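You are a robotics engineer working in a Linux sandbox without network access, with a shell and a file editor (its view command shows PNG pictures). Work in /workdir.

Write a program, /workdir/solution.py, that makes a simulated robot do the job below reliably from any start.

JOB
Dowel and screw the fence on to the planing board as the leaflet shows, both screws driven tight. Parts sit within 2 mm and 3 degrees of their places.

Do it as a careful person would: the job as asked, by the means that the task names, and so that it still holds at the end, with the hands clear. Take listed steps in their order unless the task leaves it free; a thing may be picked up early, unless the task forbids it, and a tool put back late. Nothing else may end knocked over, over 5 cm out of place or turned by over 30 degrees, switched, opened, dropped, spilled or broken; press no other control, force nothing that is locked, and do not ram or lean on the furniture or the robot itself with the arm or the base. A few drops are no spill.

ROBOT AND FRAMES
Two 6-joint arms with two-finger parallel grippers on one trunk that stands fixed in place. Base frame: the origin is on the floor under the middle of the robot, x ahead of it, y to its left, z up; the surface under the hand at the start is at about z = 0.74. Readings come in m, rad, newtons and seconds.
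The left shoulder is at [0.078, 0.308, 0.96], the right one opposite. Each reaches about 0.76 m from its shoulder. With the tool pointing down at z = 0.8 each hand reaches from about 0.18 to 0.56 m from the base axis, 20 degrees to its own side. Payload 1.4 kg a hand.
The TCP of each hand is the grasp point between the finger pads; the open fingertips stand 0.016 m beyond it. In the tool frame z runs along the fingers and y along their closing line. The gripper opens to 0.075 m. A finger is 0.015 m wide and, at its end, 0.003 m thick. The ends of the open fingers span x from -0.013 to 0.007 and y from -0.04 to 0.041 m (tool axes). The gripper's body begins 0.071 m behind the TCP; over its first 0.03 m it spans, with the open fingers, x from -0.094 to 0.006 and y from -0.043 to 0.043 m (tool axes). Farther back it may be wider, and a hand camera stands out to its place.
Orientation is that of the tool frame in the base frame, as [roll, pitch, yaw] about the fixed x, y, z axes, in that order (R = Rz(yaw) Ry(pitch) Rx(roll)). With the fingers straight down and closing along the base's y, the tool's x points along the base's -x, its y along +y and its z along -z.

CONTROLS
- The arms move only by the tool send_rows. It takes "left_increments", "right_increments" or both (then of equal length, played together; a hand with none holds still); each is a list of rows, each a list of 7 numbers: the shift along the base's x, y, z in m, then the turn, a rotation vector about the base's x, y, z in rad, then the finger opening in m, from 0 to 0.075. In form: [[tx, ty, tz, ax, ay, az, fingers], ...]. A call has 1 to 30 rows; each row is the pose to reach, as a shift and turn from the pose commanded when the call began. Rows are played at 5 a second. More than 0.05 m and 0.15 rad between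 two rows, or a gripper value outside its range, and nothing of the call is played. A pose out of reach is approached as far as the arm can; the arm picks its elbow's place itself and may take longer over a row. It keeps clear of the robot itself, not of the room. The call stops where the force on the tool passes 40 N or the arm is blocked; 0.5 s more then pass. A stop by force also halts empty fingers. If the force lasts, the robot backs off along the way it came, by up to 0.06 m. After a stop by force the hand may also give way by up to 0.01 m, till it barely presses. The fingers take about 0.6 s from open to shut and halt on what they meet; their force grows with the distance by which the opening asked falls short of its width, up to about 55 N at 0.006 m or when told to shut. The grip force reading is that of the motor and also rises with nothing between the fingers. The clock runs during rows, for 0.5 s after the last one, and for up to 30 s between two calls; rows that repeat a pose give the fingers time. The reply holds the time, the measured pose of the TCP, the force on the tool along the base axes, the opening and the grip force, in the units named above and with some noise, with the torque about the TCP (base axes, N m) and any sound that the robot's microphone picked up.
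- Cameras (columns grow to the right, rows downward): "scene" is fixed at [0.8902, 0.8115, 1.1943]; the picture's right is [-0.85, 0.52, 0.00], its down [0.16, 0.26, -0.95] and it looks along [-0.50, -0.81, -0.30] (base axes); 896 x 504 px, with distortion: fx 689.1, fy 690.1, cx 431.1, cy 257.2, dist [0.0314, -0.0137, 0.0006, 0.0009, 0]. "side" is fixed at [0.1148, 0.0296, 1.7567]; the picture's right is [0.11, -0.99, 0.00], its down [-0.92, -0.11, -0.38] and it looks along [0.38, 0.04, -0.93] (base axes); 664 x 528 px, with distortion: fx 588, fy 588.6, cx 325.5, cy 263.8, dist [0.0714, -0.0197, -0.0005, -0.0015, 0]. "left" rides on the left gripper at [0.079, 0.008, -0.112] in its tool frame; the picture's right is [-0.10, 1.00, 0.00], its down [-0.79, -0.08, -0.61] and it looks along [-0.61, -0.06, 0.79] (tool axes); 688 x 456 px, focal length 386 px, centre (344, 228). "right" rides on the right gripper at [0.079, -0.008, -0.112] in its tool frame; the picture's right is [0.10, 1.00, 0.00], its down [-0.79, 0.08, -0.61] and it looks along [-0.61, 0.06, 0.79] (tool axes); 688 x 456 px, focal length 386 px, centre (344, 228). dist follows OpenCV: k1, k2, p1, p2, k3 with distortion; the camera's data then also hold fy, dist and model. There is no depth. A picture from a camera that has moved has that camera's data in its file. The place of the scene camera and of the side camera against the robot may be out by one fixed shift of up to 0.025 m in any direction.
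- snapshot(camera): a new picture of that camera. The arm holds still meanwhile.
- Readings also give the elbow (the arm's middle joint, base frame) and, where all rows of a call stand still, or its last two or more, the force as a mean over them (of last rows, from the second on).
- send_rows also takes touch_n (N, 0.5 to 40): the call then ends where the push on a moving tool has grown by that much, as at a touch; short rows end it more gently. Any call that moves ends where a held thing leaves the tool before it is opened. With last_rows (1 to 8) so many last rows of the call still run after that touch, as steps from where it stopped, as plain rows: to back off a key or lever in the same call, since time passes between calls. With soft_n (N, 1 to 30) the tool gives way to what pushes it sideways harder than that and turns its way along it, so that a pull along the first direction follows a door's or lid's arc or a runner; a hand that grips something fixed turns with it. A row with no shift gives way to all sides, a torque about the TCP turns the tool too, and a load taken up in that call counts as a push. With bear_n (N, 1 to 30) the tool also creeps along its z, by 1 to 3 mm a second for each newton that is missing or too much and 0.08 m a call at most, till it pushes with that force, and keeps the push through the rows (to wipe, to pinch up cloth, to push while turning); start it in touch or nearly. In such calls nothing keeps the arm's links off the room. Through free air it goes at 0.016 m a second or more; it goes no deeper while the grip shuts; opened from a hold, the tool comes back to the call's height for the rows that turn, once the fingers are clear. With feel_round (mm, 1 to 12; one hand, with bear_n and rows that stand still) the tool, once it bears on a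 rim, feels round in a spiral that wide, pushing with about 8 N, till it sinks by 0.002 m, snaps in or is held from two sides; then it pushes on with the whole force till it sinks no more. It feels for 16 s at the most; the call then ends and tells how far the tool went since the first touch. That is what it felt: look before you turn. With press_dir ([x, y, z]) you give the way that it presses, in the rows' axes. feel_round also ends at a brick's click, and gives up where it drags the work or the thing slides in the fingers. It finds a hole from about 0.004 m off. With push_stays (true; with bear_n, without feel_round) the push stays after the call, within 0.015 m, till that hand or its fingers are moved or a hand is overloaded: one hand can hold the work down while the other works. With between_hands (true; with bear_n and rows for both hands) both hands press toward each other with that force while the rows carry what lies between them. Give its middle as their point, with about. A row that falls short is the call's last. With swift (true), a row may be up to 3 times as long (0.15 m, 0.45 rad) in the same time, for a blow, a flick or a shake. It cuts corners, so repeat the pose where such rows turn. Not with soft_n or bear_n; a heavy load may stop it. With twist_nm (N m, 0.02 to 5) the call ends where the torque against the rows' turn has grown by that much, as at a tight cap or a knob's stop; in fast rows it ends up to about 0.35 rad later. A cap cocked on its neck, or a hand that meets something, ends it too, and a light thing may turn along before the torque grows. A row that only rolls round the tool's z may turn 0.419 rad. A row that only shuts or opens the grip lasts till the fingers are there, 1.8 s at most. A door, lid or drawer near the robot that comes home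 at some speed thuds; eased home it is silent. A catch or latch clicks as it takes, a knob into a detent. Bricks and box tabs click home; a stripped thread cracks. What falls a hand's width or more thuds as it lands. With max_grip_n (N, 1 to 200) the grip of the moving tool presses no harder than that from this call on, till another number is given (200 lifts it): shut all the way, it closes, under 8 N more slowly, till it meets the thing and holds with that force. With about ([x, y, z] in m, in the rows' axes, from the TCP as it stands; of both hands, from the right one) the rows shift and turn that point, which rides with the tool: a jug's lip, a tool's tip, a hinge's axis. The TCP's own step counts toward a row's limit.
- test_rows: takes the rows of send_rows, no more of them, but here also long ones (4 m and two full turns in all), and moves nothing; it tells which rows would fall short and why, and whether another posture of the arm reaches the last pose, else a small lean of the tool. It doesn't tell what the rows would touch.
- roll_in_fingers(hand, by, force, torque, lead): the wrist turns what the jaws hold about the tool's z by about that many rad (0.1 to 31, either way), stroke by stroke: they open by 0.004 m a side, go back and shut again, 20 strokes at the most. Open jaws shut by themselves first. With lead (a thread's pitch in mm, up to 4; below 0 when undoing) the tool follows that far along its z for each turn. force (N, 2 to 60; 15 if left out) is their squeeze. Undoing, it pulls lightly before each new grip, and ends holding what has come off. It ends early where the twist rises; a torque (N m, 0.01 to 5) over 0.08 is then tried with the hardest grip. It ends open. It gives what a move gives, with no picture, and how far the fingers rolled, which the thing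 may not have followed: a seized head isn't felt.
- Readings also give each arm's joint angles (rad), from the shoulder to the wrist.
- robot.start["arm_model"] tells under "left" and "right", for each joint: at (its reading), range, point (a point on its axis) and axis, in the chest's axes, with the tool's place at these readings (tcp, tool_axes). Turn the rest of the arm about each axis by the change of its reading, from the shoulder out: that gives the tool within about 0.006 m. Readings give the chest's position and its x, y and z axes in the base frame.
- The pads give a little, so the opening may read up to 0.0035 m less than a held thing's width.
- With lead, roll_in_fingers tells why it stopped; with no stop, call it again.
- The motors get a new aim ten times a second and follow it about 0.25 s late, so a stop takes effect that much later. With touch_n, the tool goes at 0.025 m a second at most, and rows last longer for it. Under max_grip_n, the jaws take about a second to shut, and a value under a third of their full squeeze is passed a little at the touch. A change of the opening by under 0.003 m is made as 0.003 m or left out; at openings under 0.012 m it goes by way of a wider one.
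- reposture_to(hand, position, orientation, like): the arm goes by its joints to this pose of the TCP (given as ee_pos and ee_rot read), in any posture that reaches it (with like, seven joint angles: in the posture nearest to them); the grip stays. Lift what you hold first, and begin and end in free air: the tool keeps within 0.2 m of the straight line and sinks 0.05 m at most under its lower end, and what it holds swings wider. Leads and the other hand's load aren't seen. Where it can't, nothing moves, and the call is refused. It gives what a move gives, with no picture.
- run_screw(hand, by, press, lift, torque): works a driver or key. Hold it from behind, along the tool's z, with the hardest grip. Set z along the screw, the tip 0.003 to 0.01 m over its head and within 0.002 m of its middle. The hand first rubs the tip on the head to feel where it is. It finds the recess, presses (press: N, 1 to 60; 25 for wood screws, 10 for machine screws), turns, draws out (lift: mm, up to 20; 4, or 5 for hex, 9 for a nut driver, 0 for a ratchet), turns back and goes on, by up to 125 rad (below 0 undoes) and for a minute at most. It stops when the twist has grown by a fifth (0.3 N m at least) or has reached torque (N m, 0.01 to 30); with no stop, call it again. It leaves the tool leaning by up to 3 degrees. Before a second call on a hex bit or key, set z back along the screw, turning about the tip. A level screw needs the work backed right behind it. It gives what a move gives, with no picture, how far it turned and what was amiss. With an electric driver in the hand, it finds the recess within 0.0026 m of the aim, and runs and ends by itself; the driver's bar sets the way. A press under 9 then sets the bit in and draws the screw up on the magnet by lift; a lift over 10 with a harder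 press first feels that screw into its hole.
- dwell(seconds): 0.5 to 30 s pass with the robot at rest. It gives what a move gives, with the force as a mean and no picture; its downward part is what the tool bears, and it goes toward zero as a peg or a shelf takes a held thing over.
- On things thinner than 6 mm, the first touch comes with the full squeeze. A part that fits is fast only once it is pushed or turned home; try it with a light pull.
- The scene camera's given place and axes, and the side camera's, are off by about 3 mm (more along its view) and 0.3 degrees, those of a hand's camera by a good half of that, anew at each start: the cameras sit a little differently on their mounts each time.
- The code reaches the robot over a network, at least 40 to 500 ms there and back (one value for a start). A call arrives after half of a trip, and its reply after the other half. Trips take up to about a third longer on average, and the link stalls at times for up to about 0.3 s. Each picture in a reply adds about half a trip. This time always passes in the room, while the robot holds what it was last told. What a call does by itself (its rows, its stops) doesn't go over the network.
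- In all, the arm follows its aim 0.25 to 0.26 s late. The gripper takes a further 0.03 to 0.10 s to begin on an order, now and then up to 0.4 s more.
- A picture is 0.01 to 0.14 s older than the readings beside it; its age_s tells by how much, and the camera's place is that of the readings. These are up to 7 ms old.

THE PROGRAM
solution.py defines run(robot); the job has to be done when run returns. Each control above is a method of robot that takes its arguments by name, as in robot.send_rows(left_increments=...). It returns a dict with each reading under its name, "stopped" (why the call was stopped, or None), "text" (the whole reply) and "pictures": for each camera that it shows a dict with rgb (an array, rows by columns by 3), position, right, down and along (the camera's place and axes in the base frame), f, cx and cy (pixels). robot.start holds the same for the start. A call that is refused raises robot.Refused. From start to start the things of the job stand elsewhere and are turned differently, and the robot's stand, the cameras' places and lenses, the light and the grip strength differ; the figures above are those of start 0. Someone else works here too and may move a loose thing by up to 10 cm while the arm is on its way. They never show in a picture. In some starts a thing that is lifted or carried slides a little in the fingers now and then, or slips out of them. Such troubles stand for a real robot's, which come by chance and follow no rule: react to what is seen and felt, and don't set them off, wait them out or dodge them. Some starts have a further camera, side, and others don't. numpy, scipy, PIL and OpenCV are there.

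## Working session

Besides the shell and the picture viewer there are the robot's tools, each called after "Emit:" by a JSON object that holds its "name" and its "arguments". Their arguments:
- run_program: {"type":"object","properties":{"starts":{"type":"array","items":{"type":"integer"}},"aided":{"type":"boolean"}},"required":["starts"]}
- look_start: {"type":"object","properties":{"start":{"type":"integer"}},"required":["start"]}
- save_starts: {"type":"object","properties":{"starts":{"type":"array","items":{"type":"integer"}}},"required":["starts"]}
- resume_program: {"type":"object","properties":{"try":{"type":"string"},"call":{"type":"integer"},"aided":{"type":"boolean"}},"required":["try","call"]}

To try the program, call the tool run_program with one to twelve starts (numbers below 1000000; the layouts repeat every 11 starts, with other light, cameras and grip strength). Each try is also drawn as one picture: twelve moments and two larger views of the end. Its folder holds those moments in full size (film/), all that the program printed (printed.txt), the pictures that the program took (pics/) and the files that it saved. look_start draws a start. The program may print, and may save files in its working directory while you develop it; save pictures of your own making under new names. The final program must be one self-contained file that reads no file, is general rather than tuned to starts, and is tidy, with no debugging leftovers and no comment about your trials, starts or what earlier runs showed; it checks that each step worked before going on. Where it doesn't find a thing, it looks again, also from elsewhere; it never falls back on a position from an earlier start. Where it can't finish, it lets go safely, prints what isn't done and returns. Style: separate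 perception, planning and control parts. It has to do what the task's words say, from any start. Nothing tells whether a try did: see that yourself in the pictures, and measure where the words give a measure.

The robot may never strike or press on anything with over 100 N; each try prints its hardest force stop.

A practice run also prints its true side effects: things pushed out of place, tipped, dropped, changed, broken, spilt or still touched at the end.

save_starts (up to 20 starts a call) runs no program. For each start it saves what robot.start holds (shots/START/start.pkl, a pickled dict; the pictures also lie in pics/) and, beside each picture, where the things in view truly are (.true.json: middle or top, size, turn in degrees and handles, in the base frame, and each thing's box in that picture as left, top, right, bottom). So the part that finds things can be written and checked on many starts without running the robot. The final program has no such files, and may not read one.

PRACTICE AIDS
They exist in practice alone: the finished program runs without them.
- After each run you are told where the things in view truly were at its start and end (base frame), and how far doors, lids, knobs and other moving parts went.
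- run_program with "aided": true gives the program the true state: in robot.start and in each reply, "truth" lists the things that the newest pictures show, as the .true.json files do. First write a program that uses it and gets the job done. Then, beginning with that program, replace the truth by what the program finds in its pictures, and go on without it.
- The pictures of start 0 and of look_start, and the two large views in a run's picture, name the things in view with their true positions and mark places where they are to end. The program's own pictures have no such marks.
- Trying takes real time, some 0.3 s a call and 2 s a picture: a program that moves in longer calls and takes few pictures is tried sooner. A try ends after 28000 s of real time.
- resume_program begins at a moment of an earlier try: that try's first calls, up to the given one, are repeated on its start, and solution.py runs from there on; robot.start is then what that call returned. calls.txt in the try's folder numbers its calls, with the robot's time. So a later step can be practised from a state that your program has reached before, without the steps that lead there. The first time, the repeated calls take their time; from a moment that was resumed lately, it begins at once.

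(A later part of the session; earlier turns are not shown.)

```bash
cd /workdir; cat src/30_plan.py
```

```text
# =============================================================================
# Planning: room for the hands, routes, viewpoints and grips
# =============================================================================

@functools.lru_cache(maxsize=None)
def hand_points(opening):
    """Points on the hand's skin in the tool frame; all but the fingers' carry a margin."""
    points = []
    for z in (0.016, 0.012, 0.007, 0.0, -0.008, -0.016, -0.025, -0.034, -0.043, -0.052):
        thick, far = (np.interp(-z, -FINGER[:, 0], FINGER[:, k]) for k in (1, 2))
        points += [(x, sign * (opening / 2 + y), z)
                   for x in (FINGER_NEAR, (FINGER_NEAR + far) / 2, far) for y in (0, thick) for sign in (-1, 1)]
    wide = max(0.052, opening / 2 + 0.03)
    points += itertools.product(np.linspace(-0.096, 0.01, 5), np.linspace(-wide, wide, 7), (PALM, -0.104))
    ball = unit([way for way in itertools.product((-1, 0, 1), repeat=3) if any(way)])
    points += list(CAMERA + 0.019 * ball + np.sign(ball) * (0, 0.008, 0)) + [(x, 0, -0.1) for x in (0.03, 0.05)]
    return np.array(points)


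class Space:
    """Tells how clear a hand and what it holds would be of the things on the bench, and of the other arm at its work."""

    ARMS_APART, ROBOT_FRONT, LIMB = 0.025, 0.135, 9

    def __init__(self, hand, heights, wall, other=None):
        self.hand, self.calibration = hand, hand.calibration
        self.heights, self.wall = heights, wall
        self.wide = cv2.dilate(heights, cv2.getStructuringElement(cv2.MORPH_ELLIPSE, (37, 37)))
        self.others = np.zeros((1, 3)), np.zeros(1)
        if other:
            balls = [self._balls(other, raised(other.tool, height), other.asked, other.cargo) for height in (-0.04, 0, 0.03)]
            self.others = [np.concatenate(part) for part in zip(*balls)]

    @staticmethod
    def _above(heights, points):
        cells = np.clip(np.round(Plan.cells(points)).astype(int), 0, np.array(Plan.SHAPE) - 1)
        return float(np.min(points[:, 2] - TABLE - heights[cells[:, 0], cells[:, 1]]))

    def _balls(self, hand, tool, opening, cargo):
        """Centres and radii that cover an arm. The first few cover it from the elbow to the palm, with the wrist's motor."""
        _, joints, axes = hand.arm.chain(hand.arm.joints(self.calibration.nominal(hand.side, tool)))
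        limb = np.r_[np.linspace(joints[2], joints[3], 5), joints[4] + np.outer((0, 0.035, 0.068), axes[4]), apply(tool, [(-0.044, 0, -0.125)])]
        parts = np.r_[[(-0.044, 0, -0.075), (-0.012, 0, -0.03), (0, 0, 0.005), CAMERA], cargo[::4]]
        radii = np.r_[[0.05] * self.LIMB, 0.07, 0.03 + opening / 2, 0.015 + opening / 2, 0.025, np.full(len(cargo[::4]), 0.02)]
        return np.r_[limb, apply(tool, parts)], radii

    def clearance(self, tool, opening, cargo=np.zeros((0, 3))):
        centres, radii = self._balls(self.hand, tool, opening, cargo)
        apart = np.linalg.norm(centres[:, None] - self.others[0], axis=-1) - radii[:, None] - self.others[1]
        skin = apply(tool, np.r_[hand_points(round(opening, 3)), cargo])
        return min(self._above(self.heights, skin), self._above(self.wide, centres[:self.LIMB]) - 0.05,
                   apart.min() - self.ARMS_APART, skin[:, 0].min() - self.ROBOT_FRONT, np.min(centres[:, 1] - radii) - self.wall)

    def room(self, tool):
        return self.calibration.room(self.hand.side, tool)

    def allows(self, tool, opening, room=0.004, hover=HOVER):
        """Whether the hand can come straight down to a pose at which it touches something."""
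        return (min(self.room(tool), self.room(raised(tool, hover))) > room
                and min(self.clearance(raised(tool, height), opening) for height in (0, hover)) > -0.0015)

    def route(self, goal, opening):
        """A dense path to the goal, straight in the joints where that is clear and by detours where not; or None."""
        hand, arm = self.hand, self.hand.arm
        base = self.calibration.base(hand.side)
        opening = max(opening, hand.opening)

        def joints(tool):
            return np.clip(arm.joints(inverse(base) @ tool), arm.low + 0.04, arm.high - 0.04)

        ends = (hand.tool, goal)
        first, last = (arm.joints(inverse(base) @ tool) for tool in ends)
        spare = [self.clearance(tool, opening, hand.cargo) for tool in ends]
        random = np.random.default_rng(0)
        ways = [[first, last]]
        for lifts in itertools.product((0, 0.03, 0.07), repeat=2):
            inner = [joints(raised(tool, lift)) for tool, lift in zip(ends, lifts)]
            ways.append([first, *inner, last])
            for _ in range(25):
                via = np.clip((inner[0] + inner[1]) / 2 + random.normal(0, 0.35, 6), arm.low + 0.1, arm.high - 0.1)
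                via[2] = max(via[2], 0.5)
                ways.append([first, inner[0], via, inner[1], last])
        weights = np.array([3, 3, 2, 1, 1, 0.5])
        ways.sort(key=lambda way: np.linalg.norm(np.diff(way, axis=0) * weights, axis=1).sum())
        for way in ways:
            path = [base @ arm.forward(q) for a, b in zip(way, way[1:])
                    for q in np.linspace(a, b, 2 + int(norm((b - a) * weights) / 0.1))[1:]]
            if all(self.clearance(tool, opening, hand.cargo) > self._needed(tool, ends, spare) for tool in path):
                return path[:-1] + [goal]
        return None

    @staticmethod
    def _needed(tool, ends, spare):
        """The clearance wanted on the way; near its ends, no more than they have."""
        return min(0.022, *(own - 0.002 + 0.25 * max(0, gap(tool, end)[0] - 0.01) for end, own in zip(ends, spare)))

    def bearing(self, point):
        """The direction from the arm's base to a point."""
        way = point - self.hand.arm.base
        return np.arctan2(way[1], way[0])

    def turn(self, tool):
        """How far to the left of the arm's own direction the fingers point."""
        return wrap(np.arctan2(tool[1, 2], tool[0, 2]) - self.bearing(tool[:3, 3]))

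    def viewpoint(self, eye, points, distance, yaw, tilt, spots=((0, -0.33), (-0.5, -0.1), (0.5, -0.1), (-0.55, 0.2), (0.55, 0.2))):
        """A pose from which the camera sees the points, with about that yaw and tilt; or None. Eye is a view of its own."""
        middle, options = np.mean(points, 0), []
        for turn, lean, spot, farther in itertools.product(np.arange(-120, 121, 15) * DEG, np.arange(-35, 56, 10) * DEG,
                                                           spots, (1, 1.2, 1.5, 0.85)):
            rotation = aim(self.bearing(middle) + turn, lean)
            sight = eye.mount[:3, 3] + distance * farther * eye.mount[:3, :3] @ unit((*spot, 1))
            cost = abs(wrap(self.bearing(middle) + turn - yaw)) + 2 * abs(lean - tilt) + 1.5 * abs(farther - 1)
            options.append((cost, pose(rotation, middle - rotation @ sight)))
        best = (np.inf, None)
        for cost, tool in sorted(options, key=lambda option: option[0]):
            if cost >= best[0]:
                break
            if self.room(tool) > 0.008 and self.clearance(tool, 0) > 0.02:
                hidden = 1 - eye.shows(eye.project_held(apply(inverse(tool), points)), border=15).mean()
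                best = min(best, (cost + 4 * hidden, tool), key=lambda option: option[0])
        return best[1]

    def outlooks(self, eye, points, target):
        """Poses from which the camera sees the points from the side."""
        found = []
        for turn, lean, spot, distance in itertools.product(np.arange(-90, 91, 15) * DEG, np.arange(15, 56, 10) * DEG,
                                                            ((-0.45, -0.25), (0.45, -0.25)), (0.17, 0.2, 0.24, 0.28, 0.33, 0.39, 0.46)):
            rotation = aim(self.bearing(target) + turn, lean)
            ray = eye.mount[:3, :3] @ unit((*spot, 1))
            tool = pose(rotation, target - rotation @ (eye.mount[:3, 3] + distance * ray))
            if self.room(tool) > 0.008 and self.clearance(tool, 0) > 0.025:
                ray = rotation @ ray
                hidden = 1 - eye.shows(eye.project_held(apply(inverse(tool), points)), border=10).mean()
                found.append(Outlook(tool, np.arctan2(ray[1], ray[0]), distance * (1 + 3 * hidden + 2 * abs(ray[2] + 0.6))))
        return found


Outlook = collections.namedtuple("Outlook", "tool way error")


def best_outlook(outlooks, partners):
    """The outlook that fixes a point best together with one of the partners."""
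    (_, ways, errors), (_, other_ways, other_errors) = zip(*outlooks), zip(*partners)
    doubt = np.hypot.outer(errors, other_errors) / (np.abs(np.sin(np.subtract.outer(ways, other_ways))) + 1e-6)
    return outlooks[np.argmin(doubt.min(1) - 0.01 * np.array(errors))]


def pinch(rotation, point):
    """The tool's pose with its lowest fingertip corner at a point."""
    return pose(rotation, point - rotation @ lowest_corner(rotation))


def lowest_corner(rotation):
    return min((np.array([x, 0, 0.0168]) for x in (FINGER_NEAR, -0.002)), key=lambda corner: (rotation @ corner)[2])


class Grip:
    """A way to take a thing: the hand, the tool's pose, how wide it opens, and the opening's range when it holds."""

    def __init__(self, space, tool, opening, holding, cost=0.0, grounded=True, squeeze=HARDEST_GRIP, axis=1):
        self.space, self.hand, self.tool, self.squeeze, self.axis = space, space.hand, tool, squeeze, axis
        self.opening, self.holding, self.cost, self.grounded = opening, holding, cost, grounded

    def follow(self, before, after):
        """Moves the grip along with its thing."""
        self.tool = after @ inverse(before) @ self.tool
        if gap(before, after)[0] > 0.015 or self.space.room(self.tool) < -0.004:
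            raise Trouble("a thing is no longer where it was")

    def feasible(self):
        return self.space.allows(self.tool, self.opening, 0.002)

    def rated(self):
        """Its cost, which rises toward the edge of the workspace, and where a grip like it has missed."""
        missed = sum(np.all(np.less(gap(self.tool, tool), (0.01, 6 * DEG))) for tool in self.hand.missed)
        return self.cost + 0.03 / (0.004 + max(0.0, self.space.room(self.tool))) + 1.5 * missed


def ranked(grips):
    return (grip for grip in sorted(grips, key=Grip.rated) if grip.feasible())


def dowel_grips(spaces, dowel):
    """Grips that carry a dowel as it lies: by its ends, or across it. A skewed grip swings it round as the fingers shut.

    They squeeze gently, so that a dowel that is badly caught doesn't shoot away.
    """
    ways = [(turn, 0, 0, 0, 0.046, (0.026, 0.033), 1.5) for turn in (90, -90)]
    for turn, skew, side, offset in itertools.product((0, 180), range(-50, 51, 10), (0, -12, 12, -20, 20, -27, 27), (0, 0.007)):
        if abs(skew) <= (30 if side or offset else 50):
            cost = abs(skew) / 12 + (side / 10) ** 2 + 100 * offset
            ways.append((turn, skew, side, offset, 0.024 + 0.024 * abs(np.sin(skew * DEG)), (0.004, 0.016), cost))
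    grips = []
    for space, tilt, (turn, skew, side, offset, opening, holding, cost) in itertools.product(spaces, (-25, 0, 15, 30, 40, 45, 48, 51, 53), ways):
        rotation = aim(yaw_of(dowel) + (turn + skew) * DEG, tilt * DEG, side * DEG)
        ground = apply(dowel @ pose(rot_z(turn * DEG)), (-offset, 0, abs(rotation[2, 1]) * opening / 2 - DOWEL_RADIUS))
        grips.append(Grip(space, pinch(rotation, ground), opening, holding, cost + abs(tilt - 25) / 25,
                          squeeze=14, axis=int(abs(turn) != 90)))
    return ranked(grips)


def upright_grips(space, dowel):
    """Grips that hold a dowel by its rear half, so that the camera sees it end on and the wrist can set it upright."""
    ground = dowel[:3, 3] - UP * DOWEL_RADIUS
    return ranked(Grip(space, pinch(aim(yaw_of(dowel) + half, tilt * DEG), ground), 0.024, (0.004, 0.0095), abs(tilt - 58))
                  for half in (0, np.pi) for tilt in (58, 56))


def centred(held, axis=1):
    """A thing's pose in the tool frame once the fingers have squared it up, squeezing it along one of its axes."""
    squeezed = held[:3, axis]
    return pose(turn_between(squeezed, np.array([0, np.sign(squeezed[1]), 0])) @ held[:3, :3], held[:3, 3] * (1, 0, 1))


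def dowel_places(bed):
    """Places on the bed from which a dowel can be taken with the camera hanging over the bed's near edge."""
    return [bed @ flat_pose(-0.005, y, turn * DEG, BED_SIZE[2] + DOWEL_RADIUS)
            for turn in (0, 15, -15, 30, -30) for y in (0.03, 0.06, 0.0, 0.09)]


def roomiest(space, tools, opening, hover):
    """Of the poses that are allowed, the one farthest inside the workspace."""
    rooms = [min(space.room(tool), space.room(raised(tool, hover))) for tool in tools]
    for index in np.argsort(rooms)[::-1]:
        if space.allows(raised(tools[index], 0.003), opening, 0.004, hover):
            return tools[index]
    raise Trouble(f"the {space.hand.side} hand can't get there")


def upright_over(space, held, mouth):
    """The tool's pose with the held dowel upright and its end on a point."""
    standing = [pose(rot_z(yaw) @ rot_y(np.pi / 2), mouth + UP * DOWEL_LENGTH / 2) for yaw in np.arange(0, 360, 5) * DEG]
    return roomiest(space, [frame @ inverse(held) for frame in standing], 0.026, 0.025)


def fingertips_on(space, point, proud):
    """The tool's pose with the shut fingers' end on a point. They lean a little, so that the push goes through the wrist."""
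    leans = itertools.product((0, 20, -20, 45, -45, 65, -65, 90), range(0, 45, 5))
    for turn, tilt in sorted(leans, key=lambda lean: abs(lean[0]) / 45 + abs(lean[1] - 16) / 5):
        rotation = aim(space.bearing(point) + turn * DEG, tilt * DEG)
        tool = pose(rotation, point - rotation @ FINGER_END)
        if space.allows(raised(tool, proud), 0, 0.015, 0.02):
            return tool
    raise Trouble(f"the {space.hand.side} hand can't get there")


def fingertips_beside(space, goal, bed):
    """The tool's pose, turned as at the goal, with the shut fingers' end on the nearest free spot of the bed's top."""
    spots = apply(bed, patch(BED_STEP + 0.017, 0.08, -0.065, 0.0, BED_SIZE[2], 14))
    for shift in sorted(spots - apply(goal, FINGER_END), key=norm):
        if space.allows(shifted(goal, shift + UP * 0.003), 0.012, 0.01, 0.025):
            return shifted(goal, shift)
    raise Trouble(f"the {space.hand.side} hand can't get there")


def stays_clear(space, fence, places):
    """Whether the fence has room to slide to these places."""
    taken = (space.heights > fence[2, 3] - TABLE + 0.013) & ~Plan.footprint(fence, FENCE_SIZE + 0.01)
    return not any(taken[Plan.footprint(place, FENCE_SIZE)].any() for place in places)


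def swings_clear(space, fence, pivot, angle):
    return stays_clear(space, fence, [turn_about(pivot, rot_z(turn)) @ fence for turn in np.linspace(0, angle, 4)[1:]])


def fence_grips(spaces, fence):
    """Grips across the fence that will do to carry it. A skewed one swings it round as the fingers shut, so it needs room."""
    level, grips = fence[2, 2] > 0.999, []
    for half, offset, skew in itertools.product((0, np.pi), (0, 0.02, 0.035, 0.05, -0.02, -0.035), (0, -12, 12, -22, 22, -30, 30)):
        frame = fence @ pose(rot_z(half)) @ pose(place=(-offset, 0, 0))
        if skew and not (level and swings_clear(spaces[0], fence, frame[:3, 3], skew * DEG)):
            continue
        for space, tilt, height, opening in itertools.product(spaces, (-20, 0, 10, 20, 30, 38, 44, 48, 52, 56), (0, 0.007),
                                                              (0.075,) if skew else (0.058, 0.05)):
            tool = frame @ pinch(aim(skew * DEG, tilt * DEG), np.array([0.008 * bool(skew), 0, height]))
            cost = 40 * abs(offset) + abs(tilt - 20) / 20 + abs(skew) / 10 + 100 * height + 0.6 * (opening < 0.055)
            if space.room(tool) > 0:
                grips.append(Grip(space, tool, opening, (0.035, 0.046), cost, grounded=level and not height))
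    return ranked(grips)


def seating_grips(space, fence, seat):
    """Grips across the fence's middle, clear of its foot, with which the hand can also set it on its seat."""
    grips = []
    for half, tilt in itertools.product((0, np.pi), (0, 10, 20, 30)):
        tool = fence @ pinch(aim(half, tilt * DEG), UP * 0.005)
        if any(space.room(seat @ pose(rot_z(turn)) @ inverse(fence) @ raised(tool, 0.02)) > 0.012 for turn in (0, np.pi)):
            grips.append(Grip(space, tool, 0.058, (0.035, 0.043), abs(tilt - 10) / 20, grounded=False))
    return ranked(grips)


def awkwardness(spaces, fence):
    """A cost for how far off the fence lies from an arm, and how far from pointing at it."""
    return min(7 * abs(wrap(yaw_of(fence) - space.bearing(fence[:3, 3]), np.pi))
               + 150 * max(0.0, norm((fence[:3, 3] - space.hand.arm.base)[:2]) - 0.64) for space in spaces)


Nudge = collections.namedtuple("Nudge", "hand path outcome dragging")


def fence_drags(spaces, fence, stroke=0.035):
    """Strokes that drag the fence toward an arm. The shut fingers hook over its far edge, or else bear on its top, where
    they slip a good deal. The hand is rolled, which lets it lie flatter and reach farther."""
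    for space, along in itertools.product(spaces, (0, 0.045, -0.045)):
        middle = apply(fence, (along, 0, FENCE_SIZE[2]))
        inward = unit((space.hand.arm.base - middle) * (1, 1, 0))
        if fence[2, 2] < 0.999 or not stays_clear(space, fence, [shifted(fence, inward * stroke * share) for share in (0.5, 1)]):
            continue
        edge = FENCE_SIZE[1] / 2 / max(0.5, abs(inward @ fence[:3, 1]))
        for (beyond, gain), tilt, roll in itertools.product(((edge + 0.008, 0.8), (edge - 0.008, 0.35), (0, 0.3)),
                                                            (45, 52, 58, 63), (-70, 70, -90, 90)):
            start = pinch(aim(space.bearing(middle), tilt * DEG) @ rot_z(roll * DEG), middle - inward * beyond)
            path = [start, shifted(start, inward * stroke)]
            if all(space.allows(raised(tool, -0.004), 0) for tool in path):
                yield Nudge(space.hand, path, shifted(fence, inward * stroke * gain), True)
                break


def fence_nudges(spaces, fence):
    """Pushes with the shut fingers against one end of the fence. It swings about a point beyond its middle, or about
    its other end where something is in the way there."""
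    for end, side, swing in itertools.product((1, -1), (1, -1), (14, 26, 38)):
        angle = -end * side * swing * DEG
        pivots = apply(fence, np.outer((0.026, 0.05, 0.07), (-end, 0, 0)))
        pivot = next((pivot for pivot in pivots if swings_clear(spaces[0], fence, pivot, angle)), None)
        if pivot is not None and fence[2, 2] > 0.999:
            turns = [turn_about(pivot, rot_z(turn)) for turn in np.linspace(0, angle, 6)]
            yield from itertools.islice(pushes(spaces, fence, np.array([end * 0.06, side * FENCE_SIZE[1] / 2, 0.01]), turns), 1)


def pushes(spaces, fence, spot, motions, margin=0.005):
    """The ways to push a spot on the fence's side along with these motions, the plainest first."""
    point, outward = apply(fence, spot), np.sign(spot[1]) * fence[:3, 1]
    leans = itertools.product((0, -15, 15, -30, 30), (25, 35, 42, 48, 52, 55), (0, -15, 15, -28, 28))
    for (turn, tilt, side), space in itertools.product(sorted(leans, key=lambda lean: np.abs(lean).sum()), spaces):
        rotation = aim(space.bearing(point) + turn * DEG, tilt * DEG, side * DEG)
        starts = (pinch(rotation, point + back * outward) for back in np.arange(margin, 0.035, 0.002))
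        start = next((tool for tool in starts if space.room(tool) < 0
                      or outside_box(fence, FENCE_SIZE, apply(tool, hand_points(0))) > margin), None)
        if start is not None:
            contact = apply(start, lowest_corner(rotation)) - margin * outward
            path = [start] + [pinch(rotation, apply(motion, contact)) for motion in motions]
            if all(space.allows(tool, 0, 0.006) for tool in path):
                yield Nudge(space.hand, path, motions[-1] @ fence, False)


def fence_places(bed):
    return [bed @ flat_pose(0.025, y, turn * DEG, BED_SIZE[2])
            for turn in (0, 15, -15, 30, -30, 45, -45, 60, -60) for y in (0.04, 0.07)]


def both_ways(places):
    return [place @ pose(rot_z(turn)) for place in places for turn in (0, np.pi)]


def staging(grips, thing, places, onward):
    """The first grip that can put a thing at one of the places, from which there is a way onward; and that place."""
    places = both_ways([place for place in places if onward(place)])
    for grip in grips:
        for place in places:
            if grip.space.allows(place @ inverse(centred(inverse(grip.tool) @ thing, grip.axis)), grip.opening, 0.012):
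                return grip, place
    return None, None


def driver_grip(space, driver):
    """A grip on the driver's body from the side, since the wrist can't reach over it."""
    tool = pose(aim(yaw_of(driver), 62 * DEG), apply(driver, UP * DRIVER_GRIP))
    return Grip(space, tool, 0.075, (0.034, 0.047), grounded=False)


def bit_over(space, held, point, turn):
    """The tool's pose with the held driver upright and its bit on a point, the fingers turned from the arm by about that much."""
    tools = [pose(rot_z(yaw), point) @ inverse(held) for yaw in np.arange(0, 360, 5) * DEG]
    for tool in sorted(tools, key=lambda tool: abs(space.turn(tool) - turn)):
        if space.allows(tool, 0.042, 0.01, 0.05):
            return tool
    raise Trouble("the driver can't be brought there")


def upright(tool, held, point):
    """The pose nearest to the tool's that has the held driver upright and its bit on a point."""
    rotation = turn_between(tool[:3, :3] @ held[:3, 2], UP) @ tool[:3, :3]
    return pose(rotation, point - rotation @ held[:3, 3])
```

```bash
cd /workdir; cat src/40_hand.py src/45_crew.py
```

```text
# =============================================================================
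# Control: one arm
# =============================================================================

class Link:
    """The robot's calls, with the latest readings kept."""

    def __init__(self, robot):
        self.robot = robot
        self.readings = dict(robot.start)
        self.clicks = 0

    def call(self, name, **arguments):
        try:
            reply = getattr(self.robot, name)(**arguments)
        except self.robot.Refused as refusal:
            raise Trouble(f"the robot refused a call: {refusal}") from refusal
        self.readings.update(reply)
        self.clicks += "click" in reply.get("heard", "")
        if "heard" in reply: note("heard", reply["heard"])
        return reply


class Hand:
    """Moves one tool. Goals are true poses in the base frame; the calibration turns them into readings."""

    STIFFNESS = np.array([80.0, 80.0, 80.0, 10.0, 10.0, 10.0])
    FRICTION = np.array([0.15, 0.36, 0.3, 0.3, 0.22, 0.25]) * DEG
    TRIM = np.array([0.02, 0.03, 0.03, 0.05, 0.05, 0.05])
    LEAD = np.array([0.088, 15.6 * DEG])  # With its command farther ahead than this, the arm counts as blocked.

    def __init__(self, link, side, kinematics, calibration):
        self.link, self.side, self.arm, self.calibration = link, side, kinematics, calibration
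        self.command, self.adrift = self.read, False
        self.joints = self.arm.joints(self.read)
        self.asked = min(self.opening, 0.075)
        self.slack, self.trim = np.zeros(6), np.zeros(6)
        self.weight, self.push = [], []
        self.held, self.cargo = None, np.zeros((0, 3))
        self.missed = []

    def _reading(self, name):
        return self.link.readings[f"{self.side}_{name}"]

    @property
    def read(self):
        return pose(Rotation.from_euler("xyz", self._reading("ee_rot")).as_matrix(), self._reading("ee_pos"))

    @property
    def opening(self):
        return self._reading("grip_width")

    @property
    def posture(self):
        return Posture(self.side, self.joints, self.slack, self.weight + self.push)

    @property
    def tool(self):
        return self.calibration.true(self.posture)

    def look(self):
        picture = self.link.call("snapshot", camera=self.side)["pictures"][self.side]
        self._track([])
        return View(picture, self.read, self.posture, self.opening, self.calibration)

    def _track(self, passed):
        """Follows each joint through its play: the link trails the motor."""
        for joints in [self.arm.joints(tool) for tool in passed + [self.read]]:
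            self.slack = np.clip(self.slack - (joints - self.joints), -Calibration.PLAY, Calibration.PLAY)
            self.joints = joints

    def play(self, commands, opening=None, **options):
        """Sends commanded poses as rows. If they are cut short, the command is taken from the readings."""
        if opening is not None:
            self.asked = opening
        while commands:
            rows = [[*difference(command, self.command), self.asked] for command in commands[:30]]
            count = next((k for k, row in enumerate(rows) if norm(row[3:6]) > 2.4), len(rows))
            reply = self.link.call("send_rows", **{f"{self.side}_increments": np.array(rows[:count]).tolist()}, **options)
            if reply["stopped"] or "out of reach" in reply["text"]:
                self._track([])
                self.command, self.push, self.trim, self.adrift = self.read, [], np.zeros(6), True
                if "left the tool" in reply["text"]:
                    self.unload()
                if not reply["stopped"]:
                    raise OutOfReach(f"a pose is out of the {self.side} arm's reach")
                raise Trouble(f"the {self.side} arm's move was cut short ({reply['stopped']})")
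            self._track([] if self.push else commands[:count][:-3])
            self.command, commands = commands[count - 1], commands[count:]

    def _command_for(self, goal, sense=np.zeros(6)):
        """The command that holds the tool at the goal. The joints are springs; those that turn in some sense trail by their friction."""
        loads = self.weight + self.push
        slack = self.slack - sense * Calibration.PLAY - np.abs(sense) * self.slack
        q = self.calibration.joints(self.side, goal, slack, loads)
        q = q + self.trim + sense * self.FRICTION - self.arm.load_torques(q, loads) / self.STIFFNESS
        q[2] = max(q[2], self.arm.straight)
        return self.arm.forward(np.clip(q, self.arm.low + 0.01, self.arm.high - 0.01))

    def _anchor(self):
        """After a stop it is not known what is commanded. This commands the pose that the arm has."""
        command = self._command_for(self.tool)
        with contextlib.suppress(Trouble):
            self.link.call("reposture_to", hand=self.side, position=command[:3, 3].tolist(), like=list(self._reading("joint angles")),
                           orientation=Rotation.from_matrix(command[:3, :3]).as_euler("xyz").tolist())
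            self.command, self.adrift = command, False
            self._track([])
        note("anchor", self.adrift, mm(difference(self.read, command)[:3]))

    def _paced(self, path, step, turn, braking=2):
        """Rows along a path, easing in, and easing out over so many rows. An outstretched arm dips if its elbow hurries."""
        elbows = np.array([self.arm.joints(tool)[2] for tool in path])
        bends = np.abs(np.diff(elbows)) / np.interp(np.minimum(elbows[1:], elbows[:-1]), (0.6, 1.0, 1.4), (1.2, 3, 12)) / DEG
        cost = [max(d / step, a / turn, 0 if self.push else bend) + 1e-9 for (d, a), bend in zip(map(gap, path, path[1:]), bends)]
        cost = np.r_[0, np.cumsum(cost)]
        count = int(np.ceil(cost[-1] + min(1 + braking / 2, cost[-1] * braking / 2)))
        speed = np.minimum(1, np.minimum((np.arange(count) + 0.7) / 2, (np.arange(count)[::-1] + 0.3) / braking))
        marks = np.interp(np.cumsum(speed) / speed.sum() * cost[-1], cost, np.arange(len(path)))
        pieces = np.minimum(marks.astype(int), len(path) - 2)
        return [blend(path[k], path[k + 1], mark - k) for k, mark in zip(pieces, marks)]

    def follow(self, goals, opening=None):
        """Runs through a dense path of true poses."""
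        if self.adrift:
            self._anchor()
        self.trim = np.zeros(6)
        braking = 7 if self.arm.joints(goals[-1])[2] < 1.0 else 4
        self.play(self._paced([self.command] + [self._command_for(goal) for goal in goals], 0.035, 0.125, braking), opening)

    def _lacking(self, goal):
        return self.calibration.joints(self.side, goal, self.slack, self.weight) - self.joints

    def line(self, goal, step=0.015):
        """Straight to the goal, through free air."""
        sense = np.clip(self._lacking(goal) / (0.08 * DEG), -1, 1)
        path = [self.command, self._command_for(self.tool, sense), self._command_for(goal, sense)]
        self.play(self._paced(path, step, 0.08))

    def miss(self, goal, points):
        """How far points of the tool are from where the goal has them; height counts less."""
        return np.linalg.norm((apply(goal, points) - apply(self.tool, points)) * (1, 1, 0.4), axis=-1).max()

    def settle(self, goal, within, points=((0, 0, 0),), tries=8):
        """Goes to the goal and corrects until the readings put these points of the tool there.

        Tells whether the way was free: a tool that stays too high rests on something.
        """
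        held_up = 0
        for _ in range(tries):
            if self.miss(goal, points) < within and gap(self.tool, goal)[1] < 0.4 * DEG + 4 * within:
                break
            self.line(goal)
            self.trim = np.clip(self.trim + 0.35 * self._lacking(goal), -self.TRIM, self.TRIM)
            held_up = held_up + 1 if self.height(goal, points[0]) > 0.005 else 0
            if held_up == 3:
                return False
        return True

    def height(self, goal, point):
        """How high a point of the tool is over where the goal has it."""
        return apply(self.tool, point)[2] - apply(goal, point)[2]

    def press(self, goal, point, forces, hold=0):
        """Pushes a point of the tool, which is in touch, down with rising force, keeping it over the goal. Gives its height."""
        for force in forces:
            height = self.height(goal, point)
            for share in np.arange(1, 0, -0.04):
                self.push = [(UP * force * share, point)]
                command = self._command_for(raised(goal, height - 0.001))
                if np.all(gap(command, self.read) < self.LEAD):
                    break
            rows = self._paced([self.command, command], 0.015, 0.08)
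            self.play(rows + rows[-1:] * hold)
        return self.height(goal, point)

    def touch(self, goal, point, above, within, force):
        """Comes down on a point of the tool from that far above the goal and bears on it lightly. Gives its height."""
        if not (self.settle(raised(goal, above + 0.006), 0.004, [point]) and self.settle(raised(goal, above), within, [point])):
            return self.height(goal, point)
        self.line(raised(goal, -0.003), step=0.005)
        return self.press(goal, point, [force])

    def feel(self, goal, point, highest, within):
        """The height over the goal of what lies under a point of the tool, which is known to be no higher than that."""
        self.settle(raised(goal, highest + 0.004), within, [point])
        self.line(raised(goal, highest - 0.004), step=0.005)
        for _ in range(3):
            height = self.height(goal, point)
            self.line(raised(goal, height - 0.004), step=0.005)
            if self.height(goal, point) > height - 0.0012:
                break
        return self.press(goal, point, [3])

    def sink(self, goal, point, depth):
        """Lets a point down to that depth under the goal in small steps. It gives up as soon as the point lags or strays."""
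        sense = np.clip(self._lacking(raised(goal, -0.012)) / (0.3 * DEG), -1, 1)
        for level in np.arange(self.height(goal, point), -depth - 0.004, -0.0013)[1:]:
            self.play([self._command_for(raised(goal, level), sense)])
            error = apply(self.tool, point) - apply(goal, point)
            if error[2] < -depth:
                return True
            if error[2] > level + 0.0024 or norm(error[:2]) > 0.0018 - 0.5 * min(0, error[2] + 0.003):
                break
        note("sink", mm(level), mm(error))
        return False

    def shove(self, goal, point, force):
        """A short, firm push of a point that bears at the goal, so that it has no time to wander. Tells whether it ran through."""
        light, bearing, self.push = self.command, self.push, [(UP * force, point)]
        firm, self.push = self._command_for(goal), bearing
        count = int(np.ceil(max(np.divide(gap(light, firm), (0.14, 0.42)))))
        ramp = [blend(light, firm, k / count) for k in range(count + 1)]
        try:
            self.play(ramp[1:] + ramp[::-1], swift=True)
        except Trouble:
            return False
        return True

    def ease(self):
        """Takes the push off, staying where the tool is."""
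        if self.push:
            tool, self.push = self.tool, []
            self.play(self._paced([self.command, self._command_for(tool)], 0.02, 0.08))

    def lift(self, height):
        """Straight up from where the tool is, as far as the arm's reach allows."""
        self.ease()
        goals = [raised(self.tool, level) for level in np.linspace(height + 0.018 * self.adrift, min(height, 0.012), 8)]
        with contextlib.suppress(OutOfReach):
            self.line(next((goal for goal in goals if self.calibration.room(self.side, goal) > 0), goals[-1]))
        if self.adrift:
            self._anchor()

    def unload(self):
        self.held, self.cargo, self.weight = None, np.zeros((0, 3)), []

    def grip(self, opening, squeeze=HARDEST_GRIP):
        self.play([self.command] * (4 if squeeze == HARDEST_GRIP else 8), opening, max_grip_n=squeeze)
        return self.opening


# =============================================================================
# Control: both arms at the bench
# =============================================================================

class Crew:
    """Moves that keep clear of things; looking for things, taking them and putting them down."""

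    BENCH = {"right": ((0.33, 0.62, -0.32, 0.10), (0.58, 0.80, -0.25, 0.12)),
             "left": ((0.33, 0.60, -0.05, 0.30), (0.55, 0.82, -0.10, 0.30))}

    def __init__(self, robot):
        self.link = Link(robot)
        arms = {side: Kinematics(robot.start["arm_model"][side], robot.start["chest position"]) for side in ("left", "right")}
        self.calibration = Calibration(arms)
        self.left, self.right = (Hand(self.link, side, arms[side], self.calibration) for side in arms)
        self.scene = Scene(self.calibration)
        self.eyes = {}

    def other(self, hand):
        return self.right if hand is self.left else self.left

    def space(self, hand, without=None):
        return Space(hand, self.scene.heights(without), self.scene.wall, self.other(hand))

    def spaces(self, without=None):
        """The room that each hand has while the other is parked."""
        heights = self.scene.heights(without)
        return [Space(hand, heights, self.scene.wall) for hand in (self.right, self.left)]

    def move(self, hand, goal, opening=None, without=None):
        """Takes a hand to a pose, once the other one is out of its way."""
        self.park(self.other(hand))
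        self._travel(hand, goal, opening, without)

    def _travel(self, hand, goal, opening=None, without=None):
        path = self.space(hand, without).route(goal, hand.asked if opening is None else opening)
        if path is None:
            raise Trouble(f"the {hand.side} arm has no clear way")
        hand.follow(path, opening)

    def park(self, hand):
        """Takes a hand aside. The driver, the one load with a weight, stays upright."""
        x, y, _ = hand.arm.base
        tilt, ahead, height = (62 * DEG, 0.34, 0.29) if hand.weight else (8 * DEG, 0.24, 0.25)
        goal = pose(aim(0, tilt), (x + ahead, y + 0.08 * np.sign(y), TABLE + height))
        if gap(hand.tool, goal)[0] > 0.04:
            self._travel(hand, goal)

    def look_at(self, hand, points, distance, turn=0.0, tilt=0.0):
        """A view of the points, with about that turn from the arm's own direction; None if the arm can't get one."""
        self.park(self.other(hand))
        space = self.space(hand)
        goal = space.viewpoint(self.eyes[hand.side], points, distance, space.bearing(np.mean(points, 0)) + turn, tilt)
        path = None if goal is None else space.route(goal, 0)
        if path is None:
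            return None
        hand.follow(path, 0)
        return hand.look()

    def find_parts(self):
        if not self.calibration.fingertips and self.scene[FENCE] is None:
            self._first_survey()
        self.scene.need(BLOCK)

    def _first_survey(self):
        """Finds the bed, calibrates both arms on it, and takes stock of the bench."""
        scene, views = self.scene, []

        def look(hand, points, distance, turn=0, tilt=0):
            view = self.look_at(hand, points, distance, turn * DEG, tilt * DEG)
            if view:
                scene.calibrate(view)
                views.append(view)

        for hand in (self.left, self.right):
            hand.grip(0)
            self.eyes[hand.side] = hand.look()
        scene.find_wall(self.eyes["right"])
        near, far = (patch(*area) for area in self.BENCH["right"])
        for hand, turn in ((self.right, 0), (self.right, 40), (self.right, -40), (self.left, 0)):
            if scene[BED] is None:
                look(hand, near, 0.4, turn, -10)
        if scene[BED] is None:
            raise Trouble("the bed is not to be seen")
        look(self.right, patch(0.48, 0.68, -0.48, -0.2, TABLE + 0.07), 0.33, 20, 10)
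        scene.take_stock(views, [BLOCK])
        look(self.right, far, 0.4, 0, 15)
        for hand, distance, wanted, angles in ((self.right, 0.25, 5, ((90, -30), (0, 30), (-90, -25), (45, 0), (-45, 0), (0, -20))),
                                               (self.left, 0.32, 2, ((10, -5), (-20, 35), (-30, 10), (30, 15), (0, 20)))):
            for index, (turn, tilt) in enumerate(angles):
                if index < len(angles) - 3 or self.calibration.count(hand.side) < wanted:
                    look(hand, scene.bed_points(), distance, turn, tilt)
        near, far = (patch(*area) for area in self.BENCH["left"])
        for points, distance, turn, tilt in ((near, 0.33, -60, -20), (near, 0.33, 30, -15), (far, 0.4, 0, 15), (far, 0.4, -50, 5)):
            look(self.left, points, distance, turn, tilt)
        for side in self.eyes:
            own = [view for view in views if view.side == side]
            pixel = find_fingertips(own) if len(own) > 2 else None
            if pixel is not None:
                self.calibration.add_fingertips(own[0], pixel)
        scene.frames[BED.name] = flat_pose(*self.calibration.marks[-1])
        scene.take_stock(views, [FENCE, STAND, BLOCK])

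    def survey(self, boxes, attempt, hands=None):
        """Looks the bench over again, each time from another side, and closer at what might be a missing box."""
        hands, turn = hands or (self.left, self.right), (0, 35, -35, 65, -65)[attempt % 5] * DEG
        views = [self.look_at(hand, patch(*area), 0.36, turn, 0) for hand in hands for area in self.BENCH[hand.side][::-1]]
        views = [view for view in views if view]
        for box in self.scene.take_stock(views, [BED, *boxes]):
            likely = [frame for frame in box.guesses(views) if any(box.recognised(view, frame) for view in views)]
            for frame in [frame for frame in likely if 0.3 < frame[0, 3] < 0.82][:2]:
                hand = min(hands, key=lambda hand: norm(frame[:3, 3] - hand.arm.base))
                view = self.look_at(hand, corners(frame, box.size), 0.3, turn, -10 * DEG)
                fit = view and box.search([view])
                if fit:
                    self.scene.place(box, fit.world)
                    break

    def sight(self, hand, box, distance=0.28, tilt=-10 * DEG):
        """Looks at a box from above, if need be from several sides; gives the view and the box's fit."""
        for turn, farther in ((0, 1), (50 * DEG, 1.3), (-50 * DEG, 1.3)):
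            view = self.look_at(hand, corners(self.scene[box], box.size), distance * farther, turn, tilt)
            fit = view and (box.spot(view, self.scene[box]) or box.search([view]))
            if fit:
                self.scene.place(box, fit.world)
                return view, fit
        raise Trouble(f"the {box.name} is not to be seen")

    def measure_twice(self, points, target, measure):
        """What a measure gives in two views of the left camera, whose lines of sight to the target lie well apart."""
        space, used, results = self.space(self.left), [], []
        outlooks = space.outlooks(self.eyes["left"], points, target)
        for _ in range(7):
            if not outlooks:
                break
            outlook = best_outlook(outlooks, used or outlooks)
            outlooks = [other for other in outlooks if gap(other.tool, outlook.tool)[0] > 0.05]
            path = space.route(outlook.tool, 0)
            if path is not None:
                self.left.follow(path, 0)
                result = measure(self.left.look())
                note("outlook", dg(outlook.way, 0), round(outlook.error, 2), result is not None)
                if result is not None:
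                    used.append(outlook)
                    results.append(result)
            if len(results) == 2:
                return results
        raise Trouble("the left camera doesn't find the work")

    def hover(self, grip, without):
        """Brings the open hand over a grip and gives its view from there."""
        self.move(grip.hand, raised(grip.tool, HOVER), grip.opening, without)
        return grip.hand.look()

    def take(self, grip, thing, skin, eye=None):
        """Comes down from the hover, shuts on a thing and lifts it.

        Where the bench is felt higher than was thought, a thing that an eye saw at a slant lies nearer to that eye.
        """
        hand, corner = grip.hand, lowest_corner(grip.tool[:3, :3])
        if grip.grounded:
            force = 1.5 + 10 * abs(grip.tool[2, 1])
            height = hand.touch(grip.tool, corner, 0.006, 0.0012, force)
            if eye is not None and 0.0028 < height < 0.0065:
                sight = eye - thing[:3, 3]
                nearer = sight * (height - 0.0012) / sight[2]
                hand.lift(0.008)
                thing = shifted(thing, nearer)
                height = hand.touch(shifted(grip.tool, nearer), corner, 0.006, 0.0012, force)
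                note("nearer", mm(nearer))
        else:
            free = hand.settle(raised(grip.tool, 0.014), 0.003, [corner]) and hand.settle(grip.tool, 0.001, [corner])
            height = 0.0 if free else HOVER
        width = hand.grip(0, grip.squeeze) if height < 0.006 else 0
        held = centred(inverse(hand.tool) @ raised(thing, height), grip.axis)
        note("take", hand.side, "height", mm(height), "width", mm(width))
        if not grip.holding[0] < width < grip.holding[1]:
            hand.missed.append(grip.tool)
            hand.grip(grip.opening)
            hand.lift(HOVER)
            raise Trouble("the grip missed")
        hand.cargo, hand.held = apply(held, skin), held
        hand.lift(HOVER)

    def put(self, hand, place, opening):
        """Sets the held thing down at a place and lets go of it."""
        tool = place @ inverse(hand.held)
        self.move(hand, raised(tool, HOVER))
        height = hand.touch(tool, hand.held[:3, 3], 0.006, 0.003, 1.5)
        note("put", mm(height))
        self.release(hand, opening)

    def nudge(self, nudge, without):
        hand, start = nudge.hand, nudge.path[0]
        self.move(hand, raised(start, HOVER), 0, without)
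        if nudge.dragging:
            hand.feel(start, FINGER_END, 0.008, 0.002)
            height = hand.press(start, FINGER_END, [5])
            hand.line(raised(nudge.path[-1], height - 0.001), step=0.006)
        else:
            hand.settle(raised(start, 0.018), 0.002, [FINGER_END])
            hand.settle(start, 0.002, [FINGER_END], tries=3)
            for tool in nudge.path[2:]:
                hand.line(tool, step=0.008)
            hand.line(shifted(nudge.path[-1], start[:3, 3] - nudge.path[1][:3, 3]))
        hand.lift(HOVER)

    def datum(self, hand, goal):
        """How high the fingertips find the bed's top to be, felt beside a goal above it."""
        beside = fingertips_beside(Space(hand, self.scene.heights(), self.scene.wall), goal, self.scene[BED])
        self.move(hand, raised(beside, 0.045), 0)
        hand.settle(raised(beside, 0.03), 0.003, [FINGER_END])
        height = hand.feel(beside, FINGER_END, 0.003, 0.002)
        note("datum", mm(height))
        hand.lift(goal[2, 3] - beside[2, 3] + 0.026)
        return height

    def free(self, places):
        """After a mishap: takes both hands off the work, and sets what they still hold down at one of the places."""
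        for hand in (self.right, self.left):
            if hand.held is not None and hand.opening < 0.002:
                hand.unload()
            if hand.adrift or self.space(hand).clearance(hand.tool, hand.opening, hand.cargo) < 0.015:
                hand.lift(HOVER)
            if hand.held is not None:
                self.park(self.other(hand))
                space = self.space(hand)
                opening = min(0.075, hand.opening + 0.018)
                fitting = (place for place in both_ways(places) if space.allows(place @ inverse(hand.held), opening))
                self.put(hand, next(fitting, flattened(hand.tool @ hand.held, places[0][2, 3])), opening)

    def withdraw(self):
        """Sets down what is still held, and takes both hands clear of the work."""
        if self.scene[BED] is not None and not self.right.weight:
            self.free(fence_places(self.scene[BED]) if self.scene[FENCE] is None else dowel_places(self.scene[BED]))
        for hand in (self.left, self.right):
            self.park(hand)

    @staticmethod
    def release(hand, opening):
        hand.unload()
        hand.play([hand.command] * 2, min(opening, hand.opening + 0.006))
        hand.grip(opening)
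        hand.lift(HOVER)
```

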